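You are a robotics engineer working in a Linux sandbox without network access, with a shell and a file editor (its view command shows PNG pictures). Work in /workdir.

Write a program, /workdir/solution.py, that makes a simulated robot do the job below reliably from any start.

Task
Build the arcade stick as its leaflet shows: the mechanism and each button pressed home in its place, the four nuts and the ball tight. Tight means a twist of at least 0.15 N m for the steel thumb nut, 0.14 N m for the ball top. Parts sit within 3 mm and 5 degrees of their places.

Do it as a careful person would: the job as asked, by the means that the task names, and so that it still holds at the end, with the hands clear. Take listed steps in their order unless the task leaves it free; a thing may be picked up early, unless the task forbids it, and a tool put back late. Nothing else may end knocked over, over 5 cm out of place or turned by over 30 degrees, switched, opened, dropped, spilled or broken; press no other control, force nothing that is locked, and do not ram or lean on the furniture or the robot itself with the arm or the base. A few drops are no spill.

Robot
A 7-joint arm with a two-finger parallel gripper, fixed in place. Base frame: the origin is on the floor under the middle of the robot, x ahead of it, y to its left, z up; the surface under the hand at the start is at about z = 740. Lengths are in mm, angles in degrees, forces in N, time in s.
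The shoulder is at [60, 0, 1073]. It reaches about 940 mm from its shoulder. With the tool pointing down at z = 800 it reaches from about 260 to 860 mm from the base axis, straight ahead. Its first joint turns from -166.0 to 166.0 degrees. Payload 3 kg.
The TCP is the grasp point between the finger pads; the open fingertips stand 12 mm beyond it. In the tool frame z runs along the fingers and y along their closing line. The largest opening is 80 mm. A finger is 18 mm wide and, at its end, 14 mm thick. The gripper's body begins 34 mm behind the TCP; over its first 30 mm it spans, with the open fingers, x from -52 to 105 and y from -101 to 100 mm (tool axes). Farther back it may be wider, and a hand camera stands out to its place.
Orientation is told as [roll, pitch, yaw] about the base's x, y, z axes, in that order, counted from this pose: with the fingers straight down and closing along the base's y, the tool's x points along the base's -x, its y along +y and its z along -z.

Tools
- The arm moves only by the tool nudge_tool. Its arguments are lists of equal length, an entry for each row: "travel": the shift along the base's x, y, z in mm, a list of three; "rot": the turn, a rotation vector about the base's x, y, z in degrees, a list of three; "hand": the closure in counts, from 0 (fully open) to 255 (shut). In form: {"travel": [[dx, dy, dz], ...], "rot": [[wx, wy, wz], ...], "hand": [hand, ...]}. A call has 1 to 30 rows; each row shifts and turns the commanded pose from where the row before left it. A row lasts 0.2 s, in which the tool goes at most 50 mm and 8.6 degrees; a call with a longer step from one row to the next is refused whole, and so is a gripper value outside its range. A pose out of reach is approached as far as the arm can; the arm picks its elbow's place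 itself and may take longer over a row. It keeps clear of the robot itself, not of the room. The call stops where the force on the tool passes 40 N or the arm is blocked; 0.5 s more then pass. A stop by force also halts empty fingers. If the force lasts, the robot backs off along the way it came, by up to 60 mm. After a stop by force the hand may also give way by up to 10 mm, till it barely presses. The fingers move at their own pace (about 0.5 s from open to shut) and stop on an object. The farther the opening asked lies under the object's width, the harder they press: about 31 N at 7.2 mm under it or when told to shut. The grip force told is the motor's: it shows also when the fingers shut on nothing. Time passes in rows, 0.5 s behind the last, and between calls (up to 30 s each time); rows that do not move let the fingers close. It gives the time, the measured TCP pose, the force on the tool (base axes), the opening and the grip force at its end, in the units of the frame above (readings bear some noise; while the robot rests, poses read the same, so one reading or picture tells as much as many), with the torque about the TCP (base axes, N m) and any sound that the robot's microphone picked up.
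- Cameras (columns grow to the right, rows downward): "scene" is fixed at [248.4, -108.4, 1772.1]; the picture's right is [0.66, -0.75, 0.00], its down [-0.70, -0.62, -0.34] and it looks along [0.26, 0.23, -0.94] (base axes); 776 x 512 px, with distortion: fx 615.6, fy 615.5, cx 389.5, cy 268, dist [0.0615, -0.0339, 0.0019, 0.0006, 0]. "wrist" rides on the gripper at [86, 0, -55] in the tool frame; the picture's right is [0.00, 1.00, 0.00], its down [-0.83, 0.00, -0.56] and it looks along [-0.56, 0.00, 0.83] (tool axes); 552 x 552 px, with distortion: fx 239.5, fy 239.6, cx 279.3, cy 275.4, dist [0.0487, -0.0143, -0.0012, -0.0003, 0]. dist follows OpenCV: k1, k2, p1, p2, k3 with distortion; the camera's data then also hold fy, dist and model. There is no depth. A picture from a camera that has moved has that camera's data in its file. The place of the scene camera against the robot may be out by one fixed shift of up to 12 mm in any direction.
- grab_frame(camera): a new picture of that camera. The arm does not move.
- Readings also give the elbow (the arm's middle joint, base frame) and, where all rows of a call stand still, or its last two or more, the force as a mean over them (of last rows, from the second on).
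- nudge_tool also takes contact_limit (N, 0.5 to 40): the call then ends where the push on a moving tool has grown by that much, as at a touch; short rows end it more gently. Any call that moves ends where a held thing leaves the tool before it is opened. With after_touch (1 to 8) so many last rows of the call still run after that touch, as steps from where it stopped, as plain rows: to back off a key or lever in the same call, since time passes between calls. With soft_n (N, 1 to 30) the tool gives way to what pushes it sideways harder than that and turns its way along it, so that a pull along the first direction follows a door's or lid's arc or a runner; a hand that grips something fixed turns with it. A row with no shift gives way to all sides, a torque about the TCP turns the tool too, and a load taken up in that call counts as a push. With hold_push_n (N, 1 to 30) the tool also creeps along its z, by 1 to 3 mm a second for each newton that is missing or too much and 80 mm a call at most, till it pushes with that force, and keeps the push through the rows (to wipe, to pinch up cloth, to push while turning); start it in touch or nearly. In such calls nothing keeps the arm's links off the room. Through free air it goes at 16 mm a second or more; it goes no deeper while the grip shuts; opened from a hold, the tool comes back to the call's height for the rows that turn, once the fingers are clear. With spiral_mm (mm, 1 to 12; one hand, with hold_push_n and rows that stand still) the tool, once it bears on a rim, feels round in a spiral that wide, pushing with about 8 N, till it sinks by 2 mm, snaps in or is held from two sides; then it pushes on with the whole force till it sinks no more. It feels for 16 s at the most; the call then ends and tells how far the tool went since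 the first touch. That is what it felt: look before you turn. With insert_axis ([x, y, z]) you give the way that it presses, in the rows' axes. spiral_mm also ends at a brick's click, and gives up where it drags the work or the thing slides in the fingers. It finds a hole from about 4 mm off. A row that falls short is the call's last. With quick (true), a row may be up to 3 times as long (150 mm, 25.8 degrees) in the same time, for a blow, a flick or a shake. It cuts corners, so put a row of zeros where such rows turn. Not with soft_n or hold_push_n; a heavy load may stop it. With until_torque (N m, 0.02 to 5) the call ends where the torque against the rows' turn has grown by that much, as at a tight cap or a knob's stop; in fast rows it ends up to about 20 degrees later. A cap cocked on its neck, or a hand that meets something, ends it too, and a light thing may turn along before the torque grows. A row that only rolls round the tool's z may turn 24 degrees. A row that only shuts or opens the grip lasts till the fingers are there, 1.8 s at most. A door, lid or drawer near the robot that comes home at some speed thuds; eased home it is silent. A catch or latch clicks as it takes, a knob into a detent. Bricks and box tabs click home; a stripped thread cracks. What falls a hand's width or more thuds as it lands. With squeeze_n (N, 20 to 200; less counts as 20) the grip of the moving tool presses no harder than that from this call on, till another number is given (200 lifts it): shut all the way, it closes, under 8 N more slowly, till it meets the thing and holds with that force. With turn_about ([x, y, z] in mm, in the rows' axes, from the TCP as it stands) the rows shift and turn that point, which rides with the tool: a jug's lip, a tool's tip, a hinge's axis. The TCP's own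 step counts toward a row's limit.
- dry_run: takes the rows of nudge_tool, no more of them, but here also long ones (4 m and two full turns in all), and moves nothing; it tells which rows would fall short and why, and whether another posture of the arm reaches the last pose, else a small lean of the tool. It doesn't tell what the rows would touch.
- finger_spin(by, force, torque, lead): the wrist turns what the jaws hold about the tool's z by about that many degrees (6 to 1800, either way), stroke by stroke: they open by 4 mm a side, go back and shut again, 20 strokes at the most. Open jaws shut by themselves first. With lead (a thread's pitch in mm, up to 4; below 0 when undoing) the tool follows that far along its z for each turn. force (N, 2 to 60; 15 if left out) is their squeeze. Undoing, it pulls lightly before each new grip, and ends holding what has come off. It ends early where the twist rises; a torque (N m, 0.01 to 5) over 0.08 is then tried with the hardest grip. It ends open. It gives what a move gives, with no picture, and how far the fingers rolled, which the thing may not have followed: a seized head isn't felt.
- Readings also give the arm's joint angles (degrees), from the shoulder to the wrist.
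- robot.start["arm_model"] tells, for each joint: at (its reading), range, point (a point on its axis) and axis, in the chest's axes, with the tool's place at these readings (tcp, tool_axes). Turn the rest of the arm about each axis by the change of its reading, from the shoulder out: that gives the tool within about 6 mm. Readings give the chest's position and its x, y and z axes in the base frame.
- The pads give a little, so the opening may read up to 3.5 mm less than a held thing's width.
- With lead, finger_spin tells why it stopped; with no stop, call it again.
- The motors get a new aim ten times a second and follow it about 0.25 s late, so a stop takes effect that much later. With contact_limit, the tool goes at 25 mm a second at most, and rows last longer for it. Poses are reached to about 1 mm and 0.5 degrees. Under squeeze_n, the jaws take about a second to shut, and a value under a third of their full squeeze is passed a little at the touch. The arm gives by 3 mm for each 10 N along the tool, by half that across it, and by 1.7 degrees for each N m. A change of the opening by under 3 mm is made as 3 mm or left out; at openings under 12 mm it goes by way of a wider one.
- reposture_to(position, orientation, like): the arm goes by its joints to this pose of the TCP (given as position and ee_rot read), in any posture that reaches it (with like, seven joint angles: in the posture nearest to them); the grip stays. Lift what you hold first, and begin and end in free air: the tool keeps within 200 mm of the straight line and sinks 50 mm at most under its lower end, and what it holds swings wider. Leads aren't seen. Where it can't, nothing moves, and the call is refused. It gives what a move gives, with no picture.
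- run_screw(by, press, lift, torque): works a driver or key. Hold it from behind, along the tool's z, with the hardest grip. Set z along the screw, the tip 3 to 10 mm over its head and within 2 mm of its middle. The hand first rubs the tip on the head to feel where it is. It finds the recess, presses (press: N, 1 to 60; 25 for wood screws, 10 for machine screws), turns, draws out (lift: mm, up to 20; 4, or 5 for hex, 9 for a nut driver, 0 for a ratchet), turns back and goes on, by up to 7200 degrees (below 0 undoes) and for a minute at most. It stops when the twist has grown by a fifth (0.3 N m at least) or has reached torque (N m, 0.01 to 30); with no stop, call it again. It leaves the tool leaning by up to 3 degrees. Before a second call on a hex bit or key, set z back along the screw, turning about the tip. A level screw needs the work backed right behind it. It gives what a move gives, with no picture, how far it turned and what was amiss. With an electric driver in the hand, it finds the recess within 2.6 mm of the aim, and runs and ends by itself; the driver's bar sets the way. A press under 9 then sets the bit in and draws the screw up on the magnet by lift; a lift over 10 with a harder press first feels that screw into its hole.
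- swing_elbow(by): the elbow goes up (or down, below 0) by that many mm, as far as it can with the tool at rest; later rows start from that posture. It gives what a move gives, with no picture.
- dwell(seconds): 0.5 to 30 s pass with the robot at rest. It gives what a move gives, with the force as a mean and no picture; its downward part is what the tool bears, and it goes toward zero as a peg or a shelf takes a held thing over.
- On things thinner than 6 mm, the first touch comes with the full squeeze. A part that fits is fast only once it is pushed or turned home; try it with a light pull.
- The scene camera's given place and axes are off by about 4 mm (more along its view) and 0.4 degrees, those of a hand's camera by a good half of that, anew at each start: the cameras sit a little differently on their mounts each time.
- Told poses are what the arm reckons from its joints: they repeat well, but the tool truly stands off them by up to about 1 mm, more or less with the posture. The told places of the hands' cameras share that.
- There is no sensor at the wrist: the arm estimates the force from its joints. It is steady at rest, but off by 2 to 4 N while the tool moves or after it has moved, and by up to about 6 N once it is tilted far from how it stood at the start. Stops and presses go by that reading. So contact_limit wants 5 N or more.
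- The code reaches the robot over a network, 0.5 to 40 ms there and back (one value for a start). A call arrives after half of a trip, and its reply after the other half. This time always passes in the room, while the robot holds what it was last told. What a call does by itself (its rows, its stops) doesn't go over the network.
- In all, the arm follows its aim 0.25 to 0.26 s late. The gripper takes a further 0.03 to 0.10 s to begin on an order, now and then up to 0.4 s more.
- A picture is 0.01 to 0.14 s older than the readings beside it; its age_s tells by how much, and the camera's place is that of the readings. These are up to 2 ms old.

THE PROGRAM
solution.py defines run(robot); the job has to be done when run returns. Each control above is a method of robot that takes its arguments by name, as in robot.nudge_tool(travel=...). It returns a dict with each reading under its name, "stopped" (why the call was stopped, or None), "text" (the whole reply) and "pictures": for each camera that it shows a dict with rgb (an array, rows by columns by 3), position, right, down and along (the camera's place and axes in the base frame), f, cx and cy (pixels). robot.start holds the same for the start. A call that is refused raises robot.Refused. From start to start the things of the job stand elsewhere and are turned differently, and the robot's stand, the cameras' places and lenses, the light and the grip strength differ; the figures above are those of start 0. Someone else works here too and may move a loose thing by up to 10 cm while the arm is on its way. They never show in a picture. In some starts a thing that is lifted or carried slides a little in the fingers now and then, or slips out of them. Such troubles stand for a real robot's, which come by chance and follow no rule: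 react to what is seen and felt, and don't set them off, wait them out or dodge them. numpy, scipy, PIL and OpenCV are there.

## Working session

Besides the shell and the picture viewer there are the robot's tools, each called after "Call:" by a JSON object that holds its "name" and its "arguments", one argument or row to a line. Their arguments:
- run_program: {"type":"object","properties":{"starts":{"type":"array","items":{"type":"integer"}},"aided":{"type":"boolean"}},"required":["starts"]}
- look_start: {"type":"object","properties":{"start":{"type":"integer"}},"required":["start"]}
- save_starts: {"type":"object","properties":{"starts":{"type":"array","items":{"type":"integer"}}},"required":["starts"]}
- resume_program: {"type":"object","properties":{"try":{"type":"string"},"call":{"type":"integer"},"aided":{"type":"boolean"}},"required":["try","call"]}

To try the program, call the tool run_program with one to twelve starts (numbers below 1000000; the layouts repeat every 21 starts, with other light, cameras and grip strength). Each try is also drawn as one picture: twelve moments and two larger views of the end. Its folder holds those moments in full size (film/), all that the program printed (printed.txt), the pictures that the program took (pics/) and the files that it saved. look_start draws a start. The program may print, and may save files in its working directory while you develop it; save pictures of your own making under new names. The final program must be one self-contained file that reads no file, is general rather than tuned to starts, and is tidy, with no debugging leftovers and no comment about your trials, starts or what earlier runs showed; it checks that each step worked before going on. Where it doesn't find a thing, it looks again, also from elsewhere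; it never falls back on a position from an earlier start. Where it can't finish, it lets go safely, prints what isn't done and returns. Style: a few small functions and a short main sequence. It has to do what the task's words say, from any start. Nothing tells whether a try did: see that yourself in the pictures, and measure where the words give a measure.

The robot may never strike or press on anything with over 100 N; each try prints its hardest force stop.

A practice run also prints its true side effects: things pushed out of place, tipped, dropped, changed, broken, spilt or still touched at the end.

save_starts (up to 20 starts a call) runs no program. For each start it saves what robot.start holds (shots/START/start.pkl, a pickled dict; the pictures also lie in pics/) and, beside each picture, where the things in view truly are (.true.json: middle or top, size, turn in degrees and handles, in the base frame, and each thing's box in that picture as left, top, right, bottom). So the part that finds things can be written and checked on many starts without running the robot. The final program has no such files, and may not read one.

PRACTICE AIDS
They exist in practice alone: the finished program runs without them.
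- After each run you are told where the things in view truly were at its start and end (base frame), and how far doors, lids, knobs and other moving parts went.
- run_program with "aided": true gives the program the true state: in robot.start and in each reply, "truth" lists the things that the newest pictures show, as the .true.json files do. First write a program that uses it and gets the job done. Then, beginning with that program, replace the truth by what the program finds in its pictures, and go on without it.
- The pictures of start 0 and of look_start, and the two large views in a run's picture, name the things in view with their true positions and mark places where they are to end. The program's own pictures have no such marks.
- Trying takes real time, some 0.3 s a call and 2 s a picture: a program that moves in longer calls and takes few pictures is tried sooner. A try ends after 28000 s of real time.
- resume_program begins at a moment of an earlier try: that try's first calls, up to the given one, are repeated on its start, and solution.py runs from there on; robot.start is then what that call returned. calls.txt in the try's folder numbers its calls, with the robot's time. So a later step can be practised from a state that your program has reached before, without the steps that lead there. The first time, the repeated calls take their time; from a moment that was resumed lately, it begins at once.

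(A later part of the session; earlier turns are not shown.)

```bash
cd /workdir && cat dev/src/30_shapes.py dev/src/35_parts.py
```

```text
# Ranges of hue, saturation and brightness, measured against the picture's white.
COLOURS = {
    "red": (-16, 16, 0.62, 2, 0.10, 9), "yellow": (40, 66, 0.58, 2, 0.30, 9), "green": (100, 170, 0.42, 2, 0.10, 9),
    "blue": (215, 250, 0.66, 2, 0.12, 9), "white": (-400, 400, -1, 0.24, 0.55, 9), "black": (-400, 400, -1, 0.52, -1, 0.44),
    "steel": (-400, 400, -1, 0.30, 0.33, 9), "dark": (-400, 400, -1, 0.40, -1, 0.62), "mat": (188, 216, 0.28, 0.72, 0.25, 9),
    "pink": (-35, 2, 0.22, 0.62, 0.40, 9), "wood": (24, 50, 0.28, 0.85, 0.25, 9)}
SHADES = list(COLOURS)


def unit(vectors):
    return vectors / (np.linalg.norm(vectors, axis=-1, keepdims=True) + 1e-12)


def table(*columns):
    return np.hstack([np.broadcast_to(column, (len(columns[0]), np.shape(column)[-1])) for column in columns])


def stations(start, end, gap):
    count = max(1, int(round(np.linalg.norm(np.subtract(end, start)) / gap)))
    return start + (np.arange(count)[:, None] + 0.5) / count * np.subtract(end, start)


class Shape:
    """A part's looks in its own frame. Rows of faces: point, normal, area, colour. Rows of edges: point,
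    direction, the normals on both sides, and 1 where the edge shows even within the outline."""

    def __init__(self, faces=(), edges=(), solids=()):
        self.faces = np.vstack([np.zeros((0, 8)), *faces])
        self.edges = np.vstack([np.zeros((0, 13)), *edges])
        self.solids = list(solids)

    def __add__(self, other):
        return Shape([self.faces, other.faces], [self.edges, other.edges], self.solids + other.solids)

    def above(self, height):
        return Shape([self.faces[self.faces[:, 2] >= height]], [self.edges[self.edges[:, 2] >= height]], self.solids)

    def in_sight(self, points, eye):
        way = points[:, None] + np.arange(0, 60, 1.9)[:, None] * unit(eye - points)[:, None]
        return ~np.any([solid(way).any(1) for solid in self.solids] + [np.zeros(len(points))], axis=0)

    def faces_from(self, eye, count):
        facing = (unit(eye - self.faces[:, :3]) * self.faces[:, 3:6]).sum(1)
        share = np.cumsum(np.maximum(facing - 0.15, 0) * self.faces[:, 6])
        faces = self.faces[np.searchsorted(share, stations([0], share[-1:], share[-1] / count + 1e-9)[:, 0])]
        return faces[self.in_sight(faces[:, :3] + 0.5 * faces[:, 3:6], eye)]

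    def edges_from(self, eye, count):
        sight = eye - self.edges[:, :3]
        one, other = (sight * self.edges[:, 6:9]).sum(1) > 0, (sight * self.edges[:, 9:12]).sum(1) > 0
        edges = self.edges[(one != other) | (one & (self.edges[:, 12] > 0))]
        edges = edges[np.linspace(0, len(edges) - 1, min(count, len(edges))).astype(int)]
        return edges[self.in_sight(edges[:, :3] + 0.7 * unit(edges[:, 6:9] + edges[:, 9:12]), eye)]


def lathe(*profile):
    """A round solid. The profile runs from the foot outwards and up: (radius, height, colour from there on)."""
    corners, faces, edges = np.array([corner[:2] for corner in profile], float), [], []
    steps = unit(np.diff(corners, axis=0))
    normals = steps[:, ::-1] * [1, -1]

    def swept(pair, count, offset=0.0):
        angles = np.radians((np.arange(count) + offset) * 360 / count)
        return np.c_[pair[0] * np.cos(angles), pair[0] * np.sin(angles), np.full(count, pair[1])]

    for i, (radius, _, colour) in enumerate(profile[:-1]):
        before, count = profile[i - 1][2] if i else None, int(radius * 3) + 12
        if radius and (colour or before):
            edges.append(table(swept(corners[i], count), np.cross(UP, swept((1, 0), count)),
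                               swept(normals[i - 1], count), swept(normals[i], count), [colour != before]))
        for spot in stations(corners[i], corners[i + 1], 2.0) if colour else []:
            faces.append(table(swept(spot, 47), swept(normals[i], 47), [spot[0] * 0.27, SHADES.index(colour)]))
            edges.append(table(swept(spot, 47), swept(steps[i], 47), swept(normals[i], 47, -0.5),
                               swept(normals[i], 47, 0.5), [0]))
    section = cv2.fillPoly(np.zeros((512, 128), np.uint8), [np.int32(corners * 4 + [0, 4])], 1)
    return Shape(faces, edges, [lambda p: section[np.clip(p[..., 2] * 4 + 4, 0, 511).astype(int),
                                                  np.minimum(np.hypot(p[..., 0], p[..., 1]) * 4, 127).astype(int)]])


def slab(half_x, half_y, bottom, top, colour=None, x=0.0, y=0.0, gap=2.5):
    """A box whose outline shows, and its faces where they have a colour."""
    middle, half = np.array([x, y, (top + bottom) / 2]), np.array([half_x, half_y, (top - bottom) / 2])
    faces, edges = [], []
    for a, b, c in (np.roll(np.eye(3), i, 0) for i in range(3)):
        for u, v in ((b, c), (-b, c), (b, -c), (-b, -c)):
            corner = middle + half * (u + v)
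            edges.append(table(stations(corner - 0.92 * half * a, corner + 0.92 * half * a, gap), a, u, v, [0]))
        grid = (stations(-half * b, half * b, gap)[:, None] + stations(-half * c, half * c, gap)).reshape(-1, 3)
        for side in (a, -a) if colour else ():
            faces.append(table(middle + grid + half * side, side, [gap ** 2, SHADES.index(colour)]))
    return Shape(faces, edges, [lambda p: (np.abs(p - middle) < half).all(-1)])


def drawn(corners, height, colour=None, gap=2.5, closed=True):
    """A line that shows on a level face, with the colour that it encloses."""
    corners = np.c_[corners, np.full(len(corners), height)]
    sides = list(zip(corners, np.roll(corners, -1, 0)))[:None if closed else -1]
    middle = corners.mean(0)
    faces = [table(middle + 0.5 * (corners - middle), UP, [30.0, SHADES.index(colour)])] if colour else []
    return Shape(faces, [table(stations(a, b, gap), unit(b - a), UP, UP, [1]) for a, b in sides])


def ring(x, y, radius, height):
    corners = [heading(angle)[:2] for angle in np.linspace(0, 360, int(radius * 2) + 10, endpoint=False)]
    return drawn([x, y] + 1.01 * radius * np.array(corners), height, gap=9.0)


def patch(x, y, half_x, half_y, height, colour, gap):
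    """A level face of one colour."""
    grid = stations([-half_x, 0, 0], [half_x, 0, 0], gap)[:, None] + stations([0, -half_y, 0], [0, half_y, 0], gap)
    return Shape([table(grid.reshape(-1, 3) + [x, y, height], UP, [10.0, SHADES.index(colour)])])


def button_shape(colour, body, flange):
    switch = lathe((0, 6, "black"), (3.5, 6, None), (0, 8.5, None)).faces
    switch[:, 6] *= 8       # it alone tells the underside from the top, so it counts for more than its size
    return Shape([switch]) + lathe(
        (0, 8.5, None), (body - 1.3, 8.5, colour), (body, 10.5, colour), (body, 25.5, colour), (flange, 25.5, colour),
        (flange, 28.9, colour), (flange - 1.1, 30, colour), (body - 2.1, 30, colour), (body - 2.1, 34, colour), (0, 34, None))


def ball_shape():
    arc = [(17.5 * np.sin(a), 15.5 - 17.5 * np.cos(a), "red") for a in np.radians(np.linspace(27.7, 180, 18))]
    return lathe((0, 0, "red"), *arc)


def panel_shape():
    shape = slab(136, 93, 0, 4, "dark", gap=7.0) + ring(-70, -4, 11, 4)
    for x, y in STUDS:
        shape += ring(x, y, 3.75, 4)
    for colour, x, y in BUTTON_HOLES:
        shape += ring(x, y, 12.3 if colour == "white" else 15.3, 4)
    for angle in range(0, 360, 45):
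        arrow = np.array([(29.2, -5.4, 0), (41.1, 0, 0), (29.2, 5.4, 0)]) @ turn(angle * UP).T
        shape += drawn(arrow[:, :2] + [-70, -4], 4, "white", gap=4.0)
    return shape


def case_shape():
    shape = patch(0, 0, 60, 30, FLOOR, "dark", 15)
    for side in (1, -1):
        shape += patch(0, side * 80.5, 125, 1, RIM, "wood", 5) + patch(side * 125.5, 0, 1, 80, RIM, "wood", 5)
        for x, y in ((126, 85.2), (98, 75.7)):
            shape += drawn([(-x, side * y), (x, side * y)], RIM, gap=5.0, closed=False)
        for x, y in ((130.2, 81), (120.7, 53)):
            shape += drawn([(side * x, -y), (side * x, y)], RIM, gap=5.0, closed=False)
    return shape


KIT = (patch(0, -150, 420, 40, MAT, "mat", 25) + patch(290, 105, 130, 20, MAT, "mat", 25)
       + patch(291, 20, 110, 50, 21, "pink", 15) + patch(-298, 32, 125, 85, 39, "dark", 30)
       + patch(0, -80, 125, 1, RIM, "wood", 12) + patch(0, 80, 125, 1, RIM, "wood", 12))
CASE = case_shape()
STUD = lathe((0, 0, None), (3, 0, "steel"), (3, 6.5, "steel"), (0, 6.5, None))


def attitudes(tilt, step, spin=0.0, sweep=360):
    """The axes of a part at this tilt, all the way round."""
    return [turn(angle * UP) @ turn([0, tilt, 0]) @ turn(spin * UP) for angle in range(0, sweep, step)]


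@dataclass(eq=False)
class Part:
    name: str
    colour: str
    shape: Shape
    grip: tuple             # where the TCP takes it from above
    width: float            # what the fingers hold there
    lying: float = 90.0     # its tilt when it lies on its side
    waist: float = None     # the height on its axis at which it is taken when it doesn't stand
    perch: float = None     # the height of the stand on which it comes
    yaws: tuple = None      # the tool's yaws that suit it; any, for a round part
    rests: list = None      # the attitudes in which it can lie
    reversible: bool = False
    spare: float = 12.0     # how much wider the fingers open
    squeeze: float = 200.0
    sure: float = 0.66      # the match from which a close look counts as having found it

    def __post_init__(self):
        self.body = np.vstack([self.shape.edges[::len(self.shape.edges) // 150 + 1, :3], [0, 0, 0]])
        self.height, self.radius = self.body[:, 2].max(), np.hypot(*self.body[:, :2].T).max()
        faces = self.shape.faces[self.shape.faces[:, 7] == SHADES.index(self.colour)]
        self.middle = np.average(faces[:, :3], axis=0, weights=faces[:, 6]) * UP
        if self.rests is None:
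            self.rests = [np.eye(3)] + (attitudes(90, 15, sweep=180) if self.reversible else
                                        [turn([180, 0, 0])] + attitudes(self.lying, 20))

    def resting(self, axes, point, height):
        foot = point - axes @ self.middle
        return Place([*foot[:2], height - (self.body @ axes[2]).min()], axes)

    def blocks(self, place):
        """The obstacles that it makes: its upper part, and all of it up to there."""
        points = place.at(self.body)
        top, result = points[:, 2].max(), []
        split = top - 0.5 * np.ptp(points[:, 2])
        for layer, height in ((points[points[:, 2] >= split], top), (points, split)):
            (x, y), sides, angle = cv2.minAreaRect(np.float32(layer[:, :2]))
            radius = min(sides) / 2 * (0.1 if self.yaws else max(0.3, abs(place.axes[2, 2])))
            result.append(block(x, y, sides[0] / 2 - radius, sides[1] / 2 - radius, height, angle, radius))
        return result


MECHANISM = Part(
    "joystick mechanism", "black",
    slab(45, 25.7, 0, 2.4) + slab(24.5, 24.3, 2.4, 30, "black") + ring(36, 0, 2.8, 2.4) + ring(-36, 0, 2.8, 2.4)
    + lathe((0, 30, None), (14.5, 30, "steel"), (14.5, 35, "steel"), (4.5, 35, "steel"), (4.5, 77, None),
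            (3, 77, "steel"), (3, 84, None), (0, 84, None)),
    (0, 0, 62), 9, lying=95, waist=57, yaws=(0, 90, 180, 270), spare=20,
    rests=attitudes(0, 10, sweep=180) + attitudes(95, 10, spin=90) + attitudes(116, 15))
BOARD = Part(
    "encoder board", "green",
    slab(42, 23, 0, 1.6, "green") + slab(7.3, 8, 1.6, 13, "steel") + ring(34, 0, 2.6, 1.6) + ring(-34, 0, 2.6, 1.6)
    + slab(31, 2.3, 1.6, 7.5, "steel", y=19) + slab(31, 2.3, 1.6, 7.5, "steel", y=-19),
    (0, 0, 16.5), 16, perch=23, yaws=(90, 270), rests=attitudes(0, 6, sweep=180))
PANEL = Part("control panel", "dark", panel_shape(), (6, -67.7, 6), 50.6, perch=35, yaws=(180,), spare=11, rests=attitudes(0, 3))
NUT = Part("thumb nut", "steel", lathe((3, 0, None), (10, 0, None), (10, 11, "steel"), (3, 11, None), (3, 0, None)),
           (0, 0, 15), 20, waist=5.5, reversible=True, squeeze=20, sure=0.84)
BUTTONS = {colour: Part(colour + " button", colour, button_shape(colour, body, flange), (0, 0, 34), 2 * flange,
                        lying=84, waist=25, perch=13)
           for colours, body, flange in ((("red", "yellow", "green", "blue"), 14.5, 16.4), (["white"], 11.5, 13.8))
           for colour in colours}
SLEEVE = Part("shaft sleeve", "black", lathe((0, 0, "black"), (6.5, 0, "black"), (6.5, 40, "black"), (0, 40, None)),
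              (0, 0, 38), 13, waist=30, reversible=True, sure=0.78)
WASHER = Part("dust washer", "white", lathe((7, 0, "white"), (19, 0, None), (19, 2, "white"), (7, 2, None), (7, 0, None)),
              (0, 0, 9), 38, perch=23, rests=[np.eye(3)], reversible=True)
BALL = Part("ball top", "red", ball_shape(), (0, 0, 18.5), 35, waist=15.5, rests=[np.eye(3)])
```

```bash
cd /workdir && cat dev/src/40_sight.py dev/src/50_bench.py
```

```text
class View:
    """A picture with its camera. The mount corrects the told place of the camera, in the camera's own axes."""

    def __init__(self, picture, frame, mount=np.zeros(6), hand=None):
        axes = Rotation.from_matrix(np.array([picture[key] for key in ("right", "down", "along")]).T).as_matrix()
        self.told = frame.inverse() @ Place(picture["position"], axes)
        self.set_mount(mount)
        self.focus, self.middle = np.array([picture["f"], picture["fy"]]), np.array([picture["cx"], picture["cy"]])
        self.distortion, self.size = picture["dist"], np.array(picture["rgb"].shape[1::-1])
        self.image = cv2.GaussianBlur(picture["rgb"].astype(np.float32), (0, 0), 0.6)
        self.free = np.pad(np.ones(self.size[::-1] - 8, np.uint8), 4)
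        white = self.image[self.image.sum(2) >= np.median(self.image.sum(2))]
        if hand:
            white = self.cover(*hand)
        self.image *= 200 / np.median(white, axis=0)
        self.shades = self.classify()

    def set_mount(self, mount):
        self.camera = self.told @ Place(mount[:3], turn(mount[3:]))

    def cover(self, tool, width):
        """Rules out what the gripper hides; gives the pixels of its white body."""
        body = self.project(tool.at([13, 0, -35]))[1].astype(int)
        self.free[body - 5:] = 0
        for side in (1, -1):
            for low, high in (((-10, -1, -9), (10, 16, 13)), ((-11, 6, -22), (11, 25, -6)), ((-11, 8, -35), (11, 33, -20))):
                corners = (box_points(low, high, 99) + [0, width / 2, 0]) * [1, side, 1]
                cv2.fillConvexPoly(self.free, cv2.convexHull(np.int32(self.project(tool.at(corners)))), 0)
        return self.image[body + 15:].reshape(-1, 3)

    def classify(self):
        hue, saturation, brightness = cv2.split(cv2.cvtColor(self.image / 200, cv2.COLOR_RGB2HSV))
        measures = ((hue + 60) % 360 - 60, 8.0), (saturation * np.minimum(1, brightness / 0.2), 0.14), (brightness, 0.14)
        return np.stack([np.prod([np.clip(np.minimum(value - low, high - value) / soft + 0.5, 0, 1)
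                                  for (value, soft), low, high in zip(measures, limits[::2], limits[1::2])], axis=0)
                         for limits in COLOURS.values()], axis=-1)

    def project(self, points, mount=None):
        camera = self.camera if mount is None else self.camera @ Place(mount[:3], turn(mount[3:]))
        local = (points - camera.point) @ camera.axes
        x, y = np.moveaxis(local[..., :2] / np.maximum(local[..., 2:], 1e-3), -1, 0)
        k1, k2, p1, p2, k3 = self.distortion
        square = np.minimum(x * x + y * y, 3)
        gain = 1 + square * (k1 + square * (k2 + square * k3)) + 2 * (p1 * y + p2 * x)
        return np.clip(np.stack([x * gain + p2 * square, y * gain + p1 * square], -1) * self.focus + self.middle, -9e3, 9e3)

    def cells(self, pixels):
        return tuple(np.moveaxis(np.clip(pixels + 0.5, 0, self.size - 1).astype(int)[..., ::-1], -1, 0))

    def eye(self, place):
        return place.inverse().at(self.camera.point)

    def across(self, points, directions):
        """Pixels of edge points, the edges' normals in the picture, and pixels per millimetre there."""
        pixels = self.project(points)
        normals = unit(self.project(points + 0.1 * directions) - pixels)[..., ::-1] * [1, -1]
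        return pixels, normals, self.focus[0] / np.abs((points - self.camera.point) @ self.camera.axes[:, 2]).clip(20)

    def find_edges(self, points, directions, reach):
        """The edges next to those expected: their pixels, normals and clearness; NaN where none can be seen."""
        pixels, normals, scale = self.across(points, directions)
        reach = max(2.0, reach * np.median(scale))
        offsets = np.arange(-reach - 1.5, reach + 1.6, 0.25)
        probes = np.float32(pixels[:, None] + offsets[:, None] * normals[:, None])
        profile = cv2.remap(self.image, probes, None, cv2.INTER_LINEAR)
        slope, offsets = np.linalg.norm(profile[:, 4:] - profile[:, :-4], axis=-1), offsets[4:-4]
        left, here, right = slope[:, :-4], slope[:, 2:-2], slope[:, 4:]
        peaks = here * ((here >= slope[:, 1:-3]) & (here >= slope[:, 3:-1]))
        best = np.arange(len(points)), np.argmax(peaks * np.exp(-0.5 * (offsets / reach) ** 2), 1)
        offset = offsets[best[1]] + np.clip((left - right) / (4 * (left + right - 2 * here) - 1e-6), -0.5, 0.5)[best]
        clearness = np.where(self.free[self.cells(pixels)], np.clip((peaks[best] - 3) / 14, 0, 1), np.nan)
        return pixels + offset[:, None] * normals, normals, clearness


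def colour_match(shape, view, place, shifts, count=90):
    """For each shift of the place: the summed match of the faces' colours, and the number of them in view."""
    faces = shape.faces_from(view.eye(place), count)
    cells = view.cells(view.project(place.at(faces[:, :3]) + shifts[:, None]))
    return np.array([(view.shades[(*cells, faces[:, 7].astype(int))] * view.free[cells]).sum(1), view.free[cells].sum(1)])


def edge_match(shape, view, place, shifts, slack, count=90):
    edges = shape.edges_from(view.eye(place), count)
    points = place.at(edges[:, :3])
    _, normals, scale = view.across(points, edges[:, 3:6] @ place.axes.T)
    pixels, aside = view.project(points + shifts[:, None]), normals * np.maximum(1.2, slack * scale)[:, None]
    step = view.image[view.cells(pixels + aside)] - view.image[view.cells(pixels - aside)]
    contrast, free = np.abs(step).sum(-1), view.free[view.cells(pixels)]
    return np.array([(free * contrast / (contrast + 45)).sum(1), free.sum(1)])


def stands_out(shape, views, place):
    """How far the shape's outline parts it from what lies around it, from 0 to 1."""
    total = sum(edge_match(Shape([], [shape.edges * np.r_[np.ones(12), 0]], shape.solids), view, place, np.zeros((1, 3)), 2.5)
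                for view in views)[:, 0]
    return 1.3 * total[0] / (total[1] + 5)


def rough_match(shape, views, place, shifts, slack):
    colours = sum(colour_match(shape, view, place, shifts) for view in views)
    edges = sum(edge_match(shape, view, place, shifts, slack) for view in views)
    return (colours[0] / (colours[1] + 15) + edges[0] / (edges[1] + 15)) / 2


def search(shape, views, places, span, step, keep=1, plane=(0, 1)):
    """Slides each of the places over a grid; gives those that match best, each at its best spot."""
    line = np.arange(-span, span + 0.1, step)
    shifts = np.array([(u, v) for u in line for v in line if np.hypot(u, v) <= 1.1 * span]) @ np.eye(3)[list(plane)]
    matches = np.array([rough_match(shape, views, place, shifts, 0.6 * step) for place in places])
    return [Place(places[i].point + shifts[matches[i].argmax()], places[i].axes) for i in np.argsort(-matches.max(1))[:keep]]


def fit(shape, views, place, slack, reaches=(3.0, 2.0, 1.2, 1.0), count=260):
    """Moves a place till the shape's edges lie on those in the pictures. The slack tells how far it is likely to be
    out: shifts, turns, and six more numbers to correct the mount too. Gives place, match (0 to 1) and mount."""
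    slack, change = np.r_[slack, np.zeros(12 - len(slack))], np.zeros(12)
    pivot, basis = place.at(shape.edges[:, :3].mean(0)), np.diag(slack)[slack > 0]
    for reach in reaches:
        now, seen = place.moved(change, pivot), []
        for view in views:
            edges = shape.edges_from(view.eye(now), count)
            if len(edges):
                seen.append((view, edges[:, :3], *view.find_edges(now.at(edges[:, :3]), edges[:, 3:6] @ now.axes.T, reach)))
        clearness = np.concatenate([row[4] for row in seen] + [[]])
        if np.isfinite(clearness).sum() < 12:
            return place, 0.0, change[6:]

        def misfit(trial):
            return np.concatenate([((view.project(place.moved(trial, pivot).at(points), trial[6:]) - found) * normals).sum(1)
                                   for view, points, found, normals, _ in seen])

        start = error = misfit(change)
        slopes = np.array([(misfit(change + 1e-3 * row) - start) * 1e3 for row in basis]).T
        for softness in np.array([2.0, 1.0, 0.6, 0.5, 0.5]) * max(reach, 1.0):
            weights = np.nan_to_num(clearness) / (1 + (error / softness) ** 2) * 100 / np.isfinite(clearness).sum()
            step = -np.linalg.solve(slopes.T * weights @ slopes + np.eye(len(basis)),
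                                    slopes.T @ (weights * start) + change[slack > 0] / slack[slack > 0])
            error = start + slopes @ step
        change = change + step @ basis
    place = place.moved(change, pivot)
    colours = sum(colour_match(shape, view, place, np.zeros((1, 3)), 300) for view in views)[:, 0]
    return place, (colours[0] / (colours[1] + 8) + np.nanmean(clearness / (1 + (error / 1.2) ** 4))) / 2, change[6:]


Thing = namedtuple("Thing", "part place")


class Bench:
    """The arm at the kit, with what it knows of the parts: loose, in the hand, built in, and still wanted."""

    def __init__(self, robot):
        self.robot, self.arm, self.mount = robot, Arm(robot), np.zeros(6)
        self.loose, self.held, self.built, self.wanted = [], None, [], [step.part for step in STEPS]
        self.taken_from = None  # where the held part lay
        self.placed = []        # the part that was let go at its seat, till it is known to be home
        self.shunned = []       # the poses at which something went wrong

    def look(self, frame=Place([0, 0, 0])):
        picture, tool = self.robot.grab_frame(camera="wrist")["pictures"]["wrist"], tool_place(self.arm.pose)
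        return View(picture, self.arm.table @ frame, self.mount, (frame.inverse() @ tool, self.arm.width))

    def structure(self):
        return FIXTURES + [b for thing in self.built + self.placed for b in thing.part.blocks(thing.place)]

    def floors(self):
        return GROUND + [thing.part.blocks(thing.place)[0] for thing in self.built if thing.part is PANEL]

    def ground(self, points, margin=0.0):
        floors = np.array(self.floors())
        return np.where(beside(np.atleast_2d(points), floors) < margin, floors[:, 4:5], 0).max(0)

    def obstacles(self, without=None):
        return self.structure() + [b for thing in self.loose if thing is not without for b in thing.part.blocks(thing.place)]

    def clearance(self, pose, width, blocks, load=None):
        """The room that the hand, its fingers and its load have at this pose, even if the load swings down."""
        tool = tool_place(pose)
        places = [tool @ load.place, (tool @ load.place).tilted_to(0, tool.point)] if load else []
        return gaps(np.vstack([tool.at(HAND), tool.at(finger_points(width)), *[p.at(load.part.body) for p in places]]), blocks).min()

    def mishaps_near(self, pose):
        return sum(np.linalg.norm((pose - other)[:2]) < 25 and np.abs(wrap(pose - other)[3:]).max() < 20 for other in self.shunned)

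    def reaches(self, pose):
        room, wrist = self.arm.reach(self.arm.unwound(pose))
        return room > 3 and gaps(wrist[None], GROUND + self.obstacles())[0] > 75

    def free_above(self, pose, room):
        """The lowest pose over this one that leaves the hand and its load so much room."""
        blocks = GROUND + self.obstacles()
        poses = (raised(pose, rise) for rise in range(0, 300, 5))
        return next((p for p in poses if self.clearance(p, self.arm.width, blocks, self.held) > room), raised(pose, 300))

    def crossing(self, *poses):
        """The poses, raised to the least height at which the hand gets along them."""
        blocks = GROUND + self.obstacles() + [STRAYS] * int(np.linalg.norm((poses[-1] - poses[0])[:2]) > 40)
        way = np.vstack([np.linspace(a, b, int(max(np.linalg.norm((b - a)[:2]) / 15, np.abs(b - a)[3:].max() / 8)) + 2)
                         for a, b in zip(poses, poses[1:])])
        height = way[:, 2].max()
        for pose in way:
            while self.clearance(raised(pose, height - pose[2]), self.arm.width, blocks, self.held) < 10 and height < 500:
                height += 8
        return [raised(pose, height - pose[2]) for pose in poses]

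    def turn_towards(self, goal):
        """Takes the hand, upright, over the goal if it reaches there; swivels it to the goal's yaw and the usual posture."""
        arm, start = self.arm, self.arm.pose
        spot = next((pose[:3] for pose in (goal, start) if np.abs(pose[3:5]).max() < 5
                     or self.reaches(pose_at(pose[:3] + 60 * UP, arm.easy_yaw(pose)))), None)
        if spot is None:
            return
        before, after = (pose_at(spot, pose[5] + arm.easy_yaw(spot) - arm.easy_yaw(pose)) for pose in (start, goal))
        swivel = abs(after[5] - before[5]) > 50
        above_start, before, after = self.crossing(start, before if swivel else after, after)
        self.go(above_start, before)
        angle, stray = arm.drift()
        if swivel or angle > 12:
            if stray > 3:
                self.go(self.free_above(arm.pose, 10 + 1.5 * stray))
            arm.swivel(raised(after, arm.pose[2] - after[2]))

    def travel(self, goal):
        """Up, across and down to the goal, no higher than the things in the way demand."""
        arm, goal = self.arm, self.arm.unwound(goal)
        if np.linalg.norm((goal - arm.pose)[:2]) > 40 or np.abs(goal - arm.pose)[3:].max() > 20:
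            self.turn_towards(goal)
        self.go(*self.crossing(arm.pose, goal), goal)
        if not arm.is_at(goal):
            arm.settle(goal)
        if not arm.is_at(goal):
            self.shunned.append(goal)
            raise OutOfReach("a pose was out of reach")

    def go(self, *poses):
        if np.abs(np.array(poses) - self.arm.pose).max() > 1 and not self.arm.move(*poses):
            raise Failed(f"a move was stopped: {self.arm.reply['stopped']}")

    def viewpoint(self, point, yaw, height):
        """A free pose above the point, drawn towards the robot where the arm is too short; None if there is none."""
        blocks, inward = GROUND + self.obstacles(), unit((self.arm.table.inverse().point - point) * [1, 1, 0])
        for pull in (0, 25, 50, 75, 100, 130):
            for rise in (0, 15, 30, 45, 60, 80):
                pose = pose_at(point + pull * inward + (height + rise) * UP, yaw)
                if self.clearance(pose, 80, blocks) > 12:
                    break
            if self.reaches(pose) and self.clearance(pose, 80, blocks) > 12:
                return pose
        return None

    def look_from(self, poses):
        views = []
        for pose in poses:
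            if pose is not None:
                with suppress(OutOfReach):
                    self.travel(pose)
                views.append(self.look())
        return views

    def look_round(self, point, height, without=None, turns=(0, 180), skew=0.0):
        """Pictures of a point from several sides, with as little as possible in the way."""
        blocks, options = self.obstacles(without), []
        middle = self.arm.easy_yaw(point) - 45 + skew
        for offset in (-90, -60, -120, -30, -150, 0):
            poses = [self.viewpoint(point, middle + offset + angle, height) for angle in turns]
            lines = [stations(point, tool_place(pose).at([86, 0, -55]), 8.0) for pose in poses if pose is not None]
            options.append((sum(100 + min(12, gaps(line[2:], blocks).min()) for line in lines), poses))
            if options[-1][0] >= 112 * len(turns):
                break
        poses = [self.arm.unwound(pose) for pose in max(options, key=lambda option: option[0])[1] if pose is not None]
        poses.sort(key=lambda pose: pose[5] * np.sign(middle - self.arm.pose[5] + 1e-6))
        if not poses:
            raise OutOfReach("there is no place from which to look")
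        return self.look_from(poses)

    def lay_frame(self, place):
        self.arm.origin, self.arm.angle = self.arm.table.at(place.point * [1, 1, 0]), self.arm.angle + place.yaw


def glimpse_kit(bench):
    """Lays the frame roughly on the kit, as the scene camera shows it; moves the arm aside if that fails."""
    arm = bench.arm
    for swing in (0, -40, 80, -120):
        pose = arm.pose
        arm.move(*[np.r_[turn(angle * UP) @ pose[:3], pose[3:] + [0, 0, angle]] for angle in np.linspace(0, swing, 4)[1:]])
        views = [View(bench.robot.grab_frame(camera="scene")["pictures"]["scene"], arm.table), bench.look()]
        place, = search(KIT, views[:1], [Place([250, 0, 0], axes) for axes in attitudes(0, 8)], 800, 32)
        place, = search(KIT, views, [Place(place.point, turn((place.yaw + a) * UP)) for a in range(-8, 9)], 48, 6)
        if rough_match(KIT, views, place, np.zeros((1, 3)), 1)[0] > 0.25:
            return bench.lay_frame(place)
    raise Failed("the kit is not to be seen")


def fit_mount(views, height):
    """The case's place, its match, and the camera's mount; starts from a guess of how high the case seems to stand."""
    for view in views:
        view.set_mount(np.zeros(6))
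    seen = np.array([search(CASE, [view], [Place(height * UP)], 18, 1.5)[0].point for view in views])
    place = Place(seen.mean(0) * [1, 1, 0])
    mount = np.r_[np.mean([(place.point - point) @ view.camera.axes for point, view in zip(seen, views)], axis=0), 0, 0, 0]
    for reach in (3.0, 2.0, 1.2, 1.0, 1.0):
        for view in views:
            view.set_mount(mount)
        place, match, change = fit(CASE, views, place, (5, 5, 0, 0, 0, 2, 3, 3, 3, 0.5, 0.5, 0.5), (reach,))
        mount = mount + change
    return place, match, mount


def measure_kit(bench):
    """Lays the frame exactly on the case, and learns from the case's rim how the hand's camera sits."""
    for yaw in (90, 30, 150):
        views = bench.look_from([bench.viewpoint(np.zeros(3), yaw, 250)])
        place, = search(CASE, views, [Place([0, 0, 0], turn(angle * UP)) for angle in range(-8, 9)], 72, 4)
        place, match, _ = fit(CASE, views, place, (9, 9, 0, 0, 0, 3))
        if match > 0.5:
            bench.lay_frame(place)
            break
    else:
        raise Failed("the case is not to be seen")
    yaws = bench.arm.easy_yaw(np.zeros(3)) // 90 * 90 + np.array([-90, 0, 90, 180])
    views = bench.look_from([bench.viewpoint(np.zeros(3), yaw, 125 if yaw % 180 else 195) for yaw in yaws])
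    place, match, mount = max((fit_mount(views, height) for height in range(-9, 10, 3)), key=lambda result: result[1])
    log('mount match', round(match, 2))
    if match < 0.6:
        raise Failed("the case could not be measured")
    bench.mount = mount
    bench.lay_frame(place)


def follow_case(bench, shape, place):
    """Shifts the frame after the case, which creeps as it is worked on, by a look at something fixed to it."""
    radius = np.hypot(*shape.edges[:, :2].T).max()
    views = bench.look_round(place.at(UP * shape.edges[:, 2].mean()), 45 + 0.6 * radius)
    seen, match, _ = fit(shape, views, search(shape, views, [place], 5, 0.7)[0], (1.5, 1.5, 1, 0, 0, 0.7 * (radius > 50)))
    log('  follow', round(match, 2), seen.point - place.point, round(wrap(seen.yaw - place.yaw), 2))
    if match > 0.6:
        bench.lay_frame(seen @ place.inverse())
```

```bash
cd /workdir && cat dev/src/60_finding.py dev/src/70_handling.py
```

```text
def showing(bench, views, point, count=3):
    """The nearest of the views that show the point."""
    blocks = bench.structure()
    views = [view for view in views if view.free[view.cells(view.project(point))]
             and gaps(stations(point, view.camera.point, 6.0)[2:], blocks).min() > 0]
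    return sorted(views, key=lambda view: np.linalg.norm(view.camera.point - point))[:count]


def colour_map(bench, views, part, covers):
    """The table from above, at the part's height: its points, how far they show the part's colour, and which of
    them are seen at all. The covers, and what they hide, are left out."""
    x, y = np.meshgrid(np.arange(-540, 640, 3.0), np.arange(FRONT, 330, 3.0))
    points = np.c_[x.ravel(), y.ravel(), x.ravel()]
    points[:, 2] = np.maximum(bench.ground(points), part.perch or 0) + min(0.55 * part.height, 30)
    total, weights = 0.0, 1e-12
    for view in views:
        cells, rays = view.cells(view.project(points)), view.camera.point - points
        weight = view.free[cells] / np.square(rays).sum(1) ** 1.5
        weight *= points[:, 1] - rays[:, 1] * points[:, 2] / rays[:, 2] > FRONT
        for cover in covers:
            for height in (MAT, cover[4]):
                weight *= beside(points + rays * (height - points[:, 2:]) / rays[:, 2:], [cover])[0] > 2
        total, weights = total + weight * view.shades[(*cells, SHADES.index(part.colour))], weights + weight
    known = (weights > 1e-9) & ((np.abs(points[:, 0]) > 250) | (points[:, 1] < 180))
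    return points.reshape(*x.shape, 3), np.float32(known * total / weights).reshape(x.shape), np.float32(known).reshape(x.shape)


def blobs(bench, views, part, covers):
    """The points at which there is a patch of the part's colour and size, the clearest first."""
    points, shade, known = colour_map(bench, views, part, covers)
    size = np.clip(0.5 * part.radius, 6, 60 if part is PANEL else 14) / 3
    inner, outer = (cv2.GaussianBlur(shade, (0, 0), blur) / (cv2.GaussianBlur(known, (0, 0), blur) + 0.2)
                    for blur in (size, 2.2 * size))
    response = inner - outer
    peaks = (response == cv2.dilate(response, np.ones((9, 9)))) & (response > 0.03)
    return (point for point in points[peaks][np.argsort(-response[peaks])] if showing(bench, views, point))


def turned_ball(views, place):
    """The ball's place, turned by its dark hole or the flat in its outline. It is upright if neither shows."""
    ways = np.array([turn(137.508 * k * UP) @ [np.sqrt(1 - z * z), 0, z] for k, z in enumerate(np.linspace(-1, 1, 2000))])
    votes = np.zeros(len(ways))
    for view in views:
        centre = fit(BALL.shape, [view], place, (2, 2, 2), (2.0, 1.0))[0].at([0, 0, 15.5])
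        towards, near = unit(view.camera.point - centre), 17.5 / np.linalg.norm(view.camera.point - centre)
        outward = turn(np.arange(0, 360, 5)[:, None] * towards) @ unit(np.cross(towards, [1, 0, 0]))
        tangents, outward = np.cross(towards, outward), np.sqrt(1 - near ** 2) * outward + near * towards
        found, normals, clearness = view.find_edges(centre + 17.5 * outward, tangents, 2.5)
        whole, inside = view.project(centre + 17.5 * outward), view.project(centre + 16.5 * outward)
        dent = np.nan_to_num(clearness) * ((found - whole) * normals).sum(1) / ((inside - whole) * normals).sum(1)
        closeness = np.maximum(ways @ outward.T, 0.1)
        nearest = closeness.max(1, keepdims=True)
        cut = np.maximum(0, 17.5 - 17.5 * np.cos(np.maximum(0, 0.483 - np.arccos(nearest))) * nearest / closeness)
        votes += (cut * (2 * np.clip(dent - np.median(dent), -0.3, 2.5) - cut)).sum(1)
        facing, red = ways @ towards > 0.35, view.image[view.cells(view.project(centre + 15.5 * ways))][:, 0]
        votes += facing * 15 * np.clip(3 - 6 * red / np.median(red[facing]), -0.5, 1.5)
    log('   ball votes', round(votes.max(), 1))
    axis = -ways[votes > 0.9 * votes.max()].mean(0) if votes.max() > 5 else UP
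    return Place(place.at([0, 0, 15.5]) - 15.5 * unit(axis), Rotation.align_vectors(unit(axis), UP)[0].as_matrix())


def supports(bench, part, point):
    """The heights on which a part may rest there."""
    return {bench.ground(point, margin)[0] for margin in (-8, 8)} | ({part.perch} - {None})


def locate(bench, part, views, point, span, guesses=()):
    """How a part lies with its middle near the point, and how well that matches the pictures."""
    places = [part.resting(axes, point, height) for axes in part.rests for height in supports(bench, part, point)]
    step, fits = max(2.0, span / 7), []
    for place in search(part.shape, views, [*places, *guesses], span, step, 4):
        if step > 3:
            turned = [place.moved(np.r_[0, 0, 0, 0, 0, angle], place.at(part.middle)) for angle in (-6, -3, 0, 3, 6)]
            place, = search(part.shape, views, turned, 1.5 * step, step / 4)
        place, match, _ = fit(part.shape, views, place, (4, 4, 1.5, 2, 2, 4))
        fits.append((Thing(part, place), (2 * match + stands_out(part.shape, views, place)) / 3))
    return max(fits, key=lambda result: result[1])


def overlap(one, other):
    """Whether two things would take up the same room."""
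    return any(beside(a.place.at([a.part.middle]), b.part.blocks(b.place)).min() < 3 for a, b in ((one, other), (other, one)))


def sort_out(bench, views, parts, covers, leads):
    """Finds the parts in the views, following up so many false leads; where several would fit in one place, the best match has it."""
    missing, found = Counter(parts), []
    for part in missing:
        alike = sum(number for other, number in missing.items() if other.colour == part.colour)
        alike += sum(thing.part.colour == part.colour for thing in bench.built)
        for point in islice(blobs(bench, views, part, covers), alike + leads):
            found.append(locate(bench, part, showing(bench, views, point), point, 8 + 0.45 * part.radius))
    things, taken = [], [thing for thing in bench.built if not thing.part.yaws]
    for thing, match in sorted(found, key=lambda result: -result[1]):
        FOUND.append((thing, match))
        if match > 0.64 and missing[thing.part] and not any(overlap(thing, other) for other in things + taken):
            missing[thing.part] -= 1
            things.append(thing)
    return things


def stock_in(bench, views, closely):
    """The wanted parts in the views. Unless it is looking closely, it passes over the open case and the loose panel."""
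    panels = sort_out(bench, views, [part for part in bench.wanted if part is PANEL], [block(0, 0, 130, 85, RIM)], 3)
    covers = [block(0, 0, 130, 85, RIM), *[PANEL.blocks(thing.place)[0] for thing in panels]] if PANEL in bench.wanted else []
    others = [part for part in bench.wanted if part is not PANEL]
    return panels + sort_out(bench, views, others, [] if closely else covers, 12 if closely else 3)


def take_stock(bench, closely=False):
    """Looks the table over for all parts that are still wanted; from more sides, and closer, if some don't show."""
    views = [view for x, y in ((-290, -50), (0, -30), (330, 0)) for view in bench.look_round(np.array([x, y, 80.0]), 150)]
    bench.loose = stock_in(bench, views, False)
    log('stock', len(bench.loose), 'missing', [p.name for p in Counter(bench.wanted) - Counter(t.part for t in bench.loose)])
    if closely or len(bench.loose) < len(bench.wanted):
        for x, y in ((430, -110), (400, 110), (140, 70), (-140, 70), (-380, 80), (-380, -130), (-120, -130), (150, -130)):
            with suppress(OutOfReach):
                views += bench.look_round(np.array([x, y, 50.0]), 130, skew=40)
        bench.loose = stock_in(bench, views, True)
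        log('stock2', len(bench.loose), 'missing', [p.name for p in Counter(bench.wanted) - Counter(t.part for t in bench.loose)])


def rested(bench, thing, views):
    """The thing at the tilt and height at which it must be if it lies freely, where it shows about those."""
    part, place = thing
    tilt = min({Place([0, 0, 0], axes).tilt for axes in part.rests}, key=lambda rest: abs(rest - place.tilt))
    if part is BALL:
        place = turned_ball(views, place)
    elif abs(tilt - place.tilt) < (2 if part.yaws else 6):
        place = fit(part.shape, views, place.tilted_to(tilt, place.at(part.middle)), (2, 2, 2, 0, 0, 3), (1.2, 1.0))[0]
    gap = min((place.at(part.body)[:, 2].min() - h for h in supports(bench, part, place.at(part.middle))), key=abs)
    if abs(gap) < 2.5:
        place = Place(-gap * UP) @ place
    if part.reversible and place.tilt > 120:
        place = place @ Place(part.height * UP, turn([180, 0, 0]))
    return Thing(part, place)


def examine(bench, part):
    """The nearest loose part of this kind, measured from close by."""
    for attempt in range(4):
        things = [thing for thing in bench.loose if thing.part is part]
        if things:
            thing = min(things, key=lambda t: np.linalg.norm(t.place.point - bench.arm.pose[:3]))
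            point, turns = thing.place.at(part.middle), (0, 90, 180, 270) if part is BALL else (0, 180)
            views = bench.look_round(point, 58 + 0.55 * part.radius, thing, turns, skew=15 * attempt)
            seen, match = locate(bench, part, views, point, 12, [thing.place])
            log('  examine', part.name, round(match, 2), len(views), show(seen.place), seen.place.at(part.middle) - point)
            if match > part.sure - 0.04 * attempt:
                seen = rested(bench, seen, views)
                bench.loose = [seen if other is thing else other for other in bench.loose]
                return seen
        if attempt < 3:
            take_stock(bench, closely=attempt > 0)
    raise Failed(f"no {part.name} was found")


def grip_point(thing):
    return thing.place.at(thing.part.grip if thing.place.tilt < 25 else [0, 0, thing.part.waist or 0])


def stances(thing):
    """The tool's places, round the grip point, at which the fingers close squarely on a thing."""
    part, place = thing
    axis = place.axes[:, 2]
    pitches = (0,) if part.waist is None else (0, 12, -12, 24, -24, -32) if place.tilt < 25 else range(-32, 61, 4)
    if 25 <= place.tilt <= 155:
        turns, yaws = [roll * axis for roll in (0, -8, 8, -16, 16)], bearing(axis) + np.array([0, 180])
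    else:
        turns = [np.degrees(np.cross(UP, axis)) * np.sign(axis[2])]
        yaws = place.yaw + np.array(part.yaws) if part.yaws else range(0, 360, 15)
    for vector, yaw, pitch in product(turns, yaws, pitches):
        yield Place(grip_point(thing), turn(vector)) @ tool_place(pose_at([0, 0, 0], yaw, pitch)), place.tilt < 25 and not pitch


def grips(bench, thing):
    """The poses at which the fingers can take a thing, each with the room that it leaves them and the hand."""
    part, floors, others = thing.part, bench.floors(), bench.obstacles(thing)
    fingers, blocks = finger_points(part.width + part.spare), floors + others + part.blocks(thing.place)
    for tool, straight in stances(thing):
        rise = max(0.0, min(2.0, part.height - 2) - gaps(tool.at(fingers), floors).min())
        tool = Place(rise * UP) @ tool
        room = min(gaps(tool.at(fingers), others).min(), gaps(tool.at(HAND), blocks).min() - 3)
        if room > 1.5 and rise < 12:
            yield tool_pose(tool), room, straight


def landings(held):
    """The ways to set the held part down on level ground at the origin: cost, the part's tilt, the tool's pose.
    Upright is best; an upturned part gets there by way of its side."""
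    part, place = held
    lean = np.degrees(np.arctan2(-place.axes[0, 2], -place.axes[2, 2]))
    options, fingers = [], finger_points(part.width + 8)
    for tilt, cost in ((0, 0), (part.lying, 60), (part.lying + 12, 70), (part.lying + 24, 80), (180, 130)):
        for pitch in {wrap(tilt - lean), wrap(-tilt - lean)}:
            tool = tool_place(pose_at([0, 0, 0], 0, pitch))
            if part.yaws and 0 < tilt < 180:
                axes = (tool @ place).axes
                tool = Place([0, 0, 0], turn(((bearing(axes[2]) + 45) % 90 - 45) * axes[:, 2])) @ tool
            height = -(tool @ place).at(part.body)[:, 2].min()
            hand = min(tool.at(fingers)[:, 2].min() - 1, tool.at(HAND)[:, 2].min() - 5) + height
            if -45 < pitch < 88 and hand > -12:
                options.append((cost + 5 * max(0, -hand) - 0.3 * min(hand, 10), tilt,
                                raised(tool_pose(tool), height + max(0, -hand))))
    return sorted(options, key=lambda option: option[0])


def choose_grip(bench, thing):
    """The best pose for taking the thing, and whether it can go straight to its seat from there."""
    options = []
    for pose, room, straight in grips(bench, thing):
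        held = Thing(thing.part, tool_place(pose).inverse() @ thing.place)
        cost = -100 if straight else min([option[0] for option in landings(held)] + [np.inf])
        twist = abs(wrap(pose[5] - bench.arm.easy_yaw(pose)))
        cost += 12 * bench.mishaps_near(pose) - 0.5 * min(room, 12) + np.abs([*pose[3:5], twist]) @ [0.3, 0.03, 0.01]
        options.append((cost, pose, straight))
    for cost, pose, straight in sorted(options, key=lambda option: option[0]):
        if cost < np.inf and bench.reaches(pose) and bench.reaches(raised(pose, 70)):
            return pose, straight
    raise Failed(f"there is no way to take the {thing.part.name}")


def poise(bench, part, pose):
    """Opens the fingers for a part and brings them over the pose."""
    bench.arm.open(part.width + part.spare, squeeze_n=200)
    above = bench.free_above(pose, 10)
    bench.travel(above)
    bench.arm.settle(bench.arm.unwound(above), 0.6)


def close_in(bench, pose):
    """Lowers the open fingers round a part."""
    arm = bench.arm
    pose = np.r_[pose[:5], arm.pose[5] + wrap(pose[5] - arm.pose[5])]
    if arm.move(pose, step=3.5, contact_limit=8):
        arm.settle(pose)
    if not arm.is_at(pose):
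        bench.shunned.append(pose)
        raise Failed("the fingers did not get round the part")


def take(bench, thing, pose):
    """Grips the thing, if it is still there, and lifts it a little."""
    arm, part = bench.arm, thing.part
    poise(bench, part, pose)
    views = showing(bench, [bench.look()], thing.place.at(part.middle) - 0.25 * part.height * UP)
    match = fit(part.shape, views, thing.place, (2, 2, 0, 0, 0, 2))[1]
    log('   poised', round(match, 2), len(views))
    if views and match < 0.3:
        bench.shunned.append(pose)
        raise Failed(f"the {part.name} is no longer there")
    close_in(bench, pose)
    to_tool = tool_place(arm.pose).inverse()
    if not -5 < arm.shut(part.squeeze) - part.width < 2:
        bench.shunned.append(pose)
        raise Failed(f"the fingers missed the {part.name}")
    bench.held = Thing(part, Place([0, -to_tool.at(grip_point(thing))[1], 0]) @ to_tool @ thing.place)
    bench.loose, bench.taken_from = [other for other in bench.loose if other is not thing], thing.place
    if not arm.shift(16 * UP, step=4.0, contact_limit=15):
        bench.loose.append(release(bench))
        raise Failed(f"the {part.name} did not come up")


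def still_held(bench):
    return bench.held is not None and bench.arm.width > bench.held.part.width - 5


def check_held(bench):
    if not still_held(bench):
        raise Failed(f"the {bench.held.part.name} has slipped out")


def has_slid(bench):
    """Looks whether the part has slid or swung in the fingers, and notes where it sits now if so."""
    check_held(bench)
    (part, place), views = bench.held, [bench.look(tool_place(bench.arm.pose))]
    unmoved = fit(part.shape, views, place, (0.5, 0.3, 0.5, 0.3, 1, 1), (1.2, 1.0))[1]
    swing = 120 if part is MECHANISM else 18
    swung = [Place([0, 0, 0], turn([0, angle, 0])) @ place for angle in range(-swing, swing + 1, 6)]
    fits = [fit(part.shape, views, guess, (1.5, 0.5, 1.5, 1, 3, 2), (2.0, 1.2, 1.0))
            for guess in [place, *search(part.shape, views, swung, 12, 1.5, 3, plane=(0, 2))]]
    fits = [(seen, match, np.linalg.norm(seen.at(part.body) - place.at(part.body), axis=1).mean()) for seen, match, _ in fits]
    seen, match, way = max(fits, key=lambda result: result[1] - 0.008 * min(result[2], 12))
    slid = way > 2.5 and match > unmoved + 0.15
    note_held(bench, f'held {unmoved:.2f} {"SLID" * int(slid)}', match, place, seen)
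    if slid:
        bench.held = Thing(part, seen)
    return slid


def pose_for(held, seat, near):
    """The tool's pose, next to the one given, that has the held part at the seat."""
    if not held.part.yaws:
        axes = tool_axes(near) @ held.place.axes
        seat = Place(seat.point, Rotation.align_vectors(seat.axes[:, 2], axes[:, 2])[0].as_matrix() @ axes)
    pose = tool_pose(seat @ held.place.inverse())
    return np.r_[pose[:5], near[5] + wrap(pose[5] - near[5])]


def lower(bench, pose, beyond):
    """Goes down till the load touches, but no farther than so much beyond the pose; gives the height over the pose."""
    arm = bench.arm
    arm.shift((pose[2] - beyond - arm.pose[2]) * UP, step=1.5, contact_limit=6)
    check_held(bench)
    return arm.pose[2] - pose[2]


def release(bench):
    """Opens the fingers and lifts them clear; gives the thing as it was left."""
    arm, (part, place) = bench.arm, bench.held
    thing, bench.held = Thing(part, tool_place(arm.pose) @ place), None
    arm.open(part.width + 9, squeeze_n=200)
    arm.shift((thing.place.at(part.body)[:, 2].max() + 22 - arm.pose[2]) * UP, step=6.0)
    return thing


def next_grip(part, place):
    """The grip for which a part that is set down must leave room."""
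    if 25 <= place.tilt <= 155:
        return pose_at(place.at([0, 0, part.waist]), bearing(place.axes[:, 2]) + 180, -24)
    return pose_at(place.at(part.grip if place.tilt < 25 else [0, 0, part.waist]), place.yaw if part.yaws else 90)


def free_spot(bench, landing):
    """The landing pose, shifted and turned to where the mat has room for the held part."""
    part, blocks = bench.held.part, bench.obstacles()
    spots = np.array([(x, y, MAT) for x in range(-380, 400, 20) for y in range(-170, -110, 10)], float)
    spare = np.minimum(beside(spots, blocks).min(0) - part.radius, -beside(spots, GROUND[1:2])[0] - 0.6 * part.radius + 12)
    cost = 0.02 * np.linalg.norm(spots - bench.arm.pose[:3], axis=1) - np.minimum(spare, 35)
    for spot in spots[np.argsort(cost)][np.sort(cost) < 0][:60]:
        options = []
        for yaw in range(0, 360, 15):
            pose = landing + [*spot, 0, 0, yaw]
            pose[:2] += spot[:2] - (tool_place(pose) @ bench.held.place).at(part.middle)[:2]
            poses = [pose, next_grip(part, tool_place(pose) @ bench.held.place)]
            room = min(bench.clearance(p, part.width + part.spare, blocks, load) for p, load in zip(poses, (bench.held, None)))
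            if room > 10 and not bench.mishaps_near(pose) and all(bench.reaches(p) for p in (*poses, raised(pose, 80))):
                options.append((min(room, 25) + min(bench.arm.reach(bench.arm.unwound(pose))[0], 25), pose))
        if options:
            return max(options, key=lambda option: option[0])[1]
    return None


def resting_pose(bench):
    """The pose that has the held part on the mat, as nearly upright as the grip allows; else, back where it lay."""
    for _, _, landing in landings(bench.held) if bench.held.part.waist else []:
        pose = free_spot(bench, landing)
        if pose is not None:
            return pose
    return pose_for(bench.held, bench.taken_from, bench.arm.pose)


def set_down(bench):
    arm = bench.arm
    for _ in range(3):
        pose = resting_pose(bench)
        log('   set down', round((tool_place(pose) @ bench.held.place).tilt), pose)
        bench.travel(bench.free_above(pose, 15))
        if not has_slid(bench):
            break
    pose = np.r_[arm.pose[:2], pose[2], arm.pose[3:]]
    height = lower(bench, pose, min(15, bench.clearance(pose, arm.width, bench.floors()) - 1))
    log('   touch', round(height, 1))
    if height > 12:
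        bench.shunned.append(pose)
        raise Failed("something lies where the part was to be set down")
    bench.loose.append(release(bench))


def fetch(bench, part):
    """Ends with the part in the hand, upright and taken straight from above."""
    for _ in range(6):
        thing = examine(bench, part)
        pose, straight = choose_grip(bench, thing)
        log('  take', part.name, show(thing.place), pose)
        take(bench, thing, pose)
        if straight:
            return
        set_down(bench)
    raise Failed(f"the {part.name} would not stand up")
```

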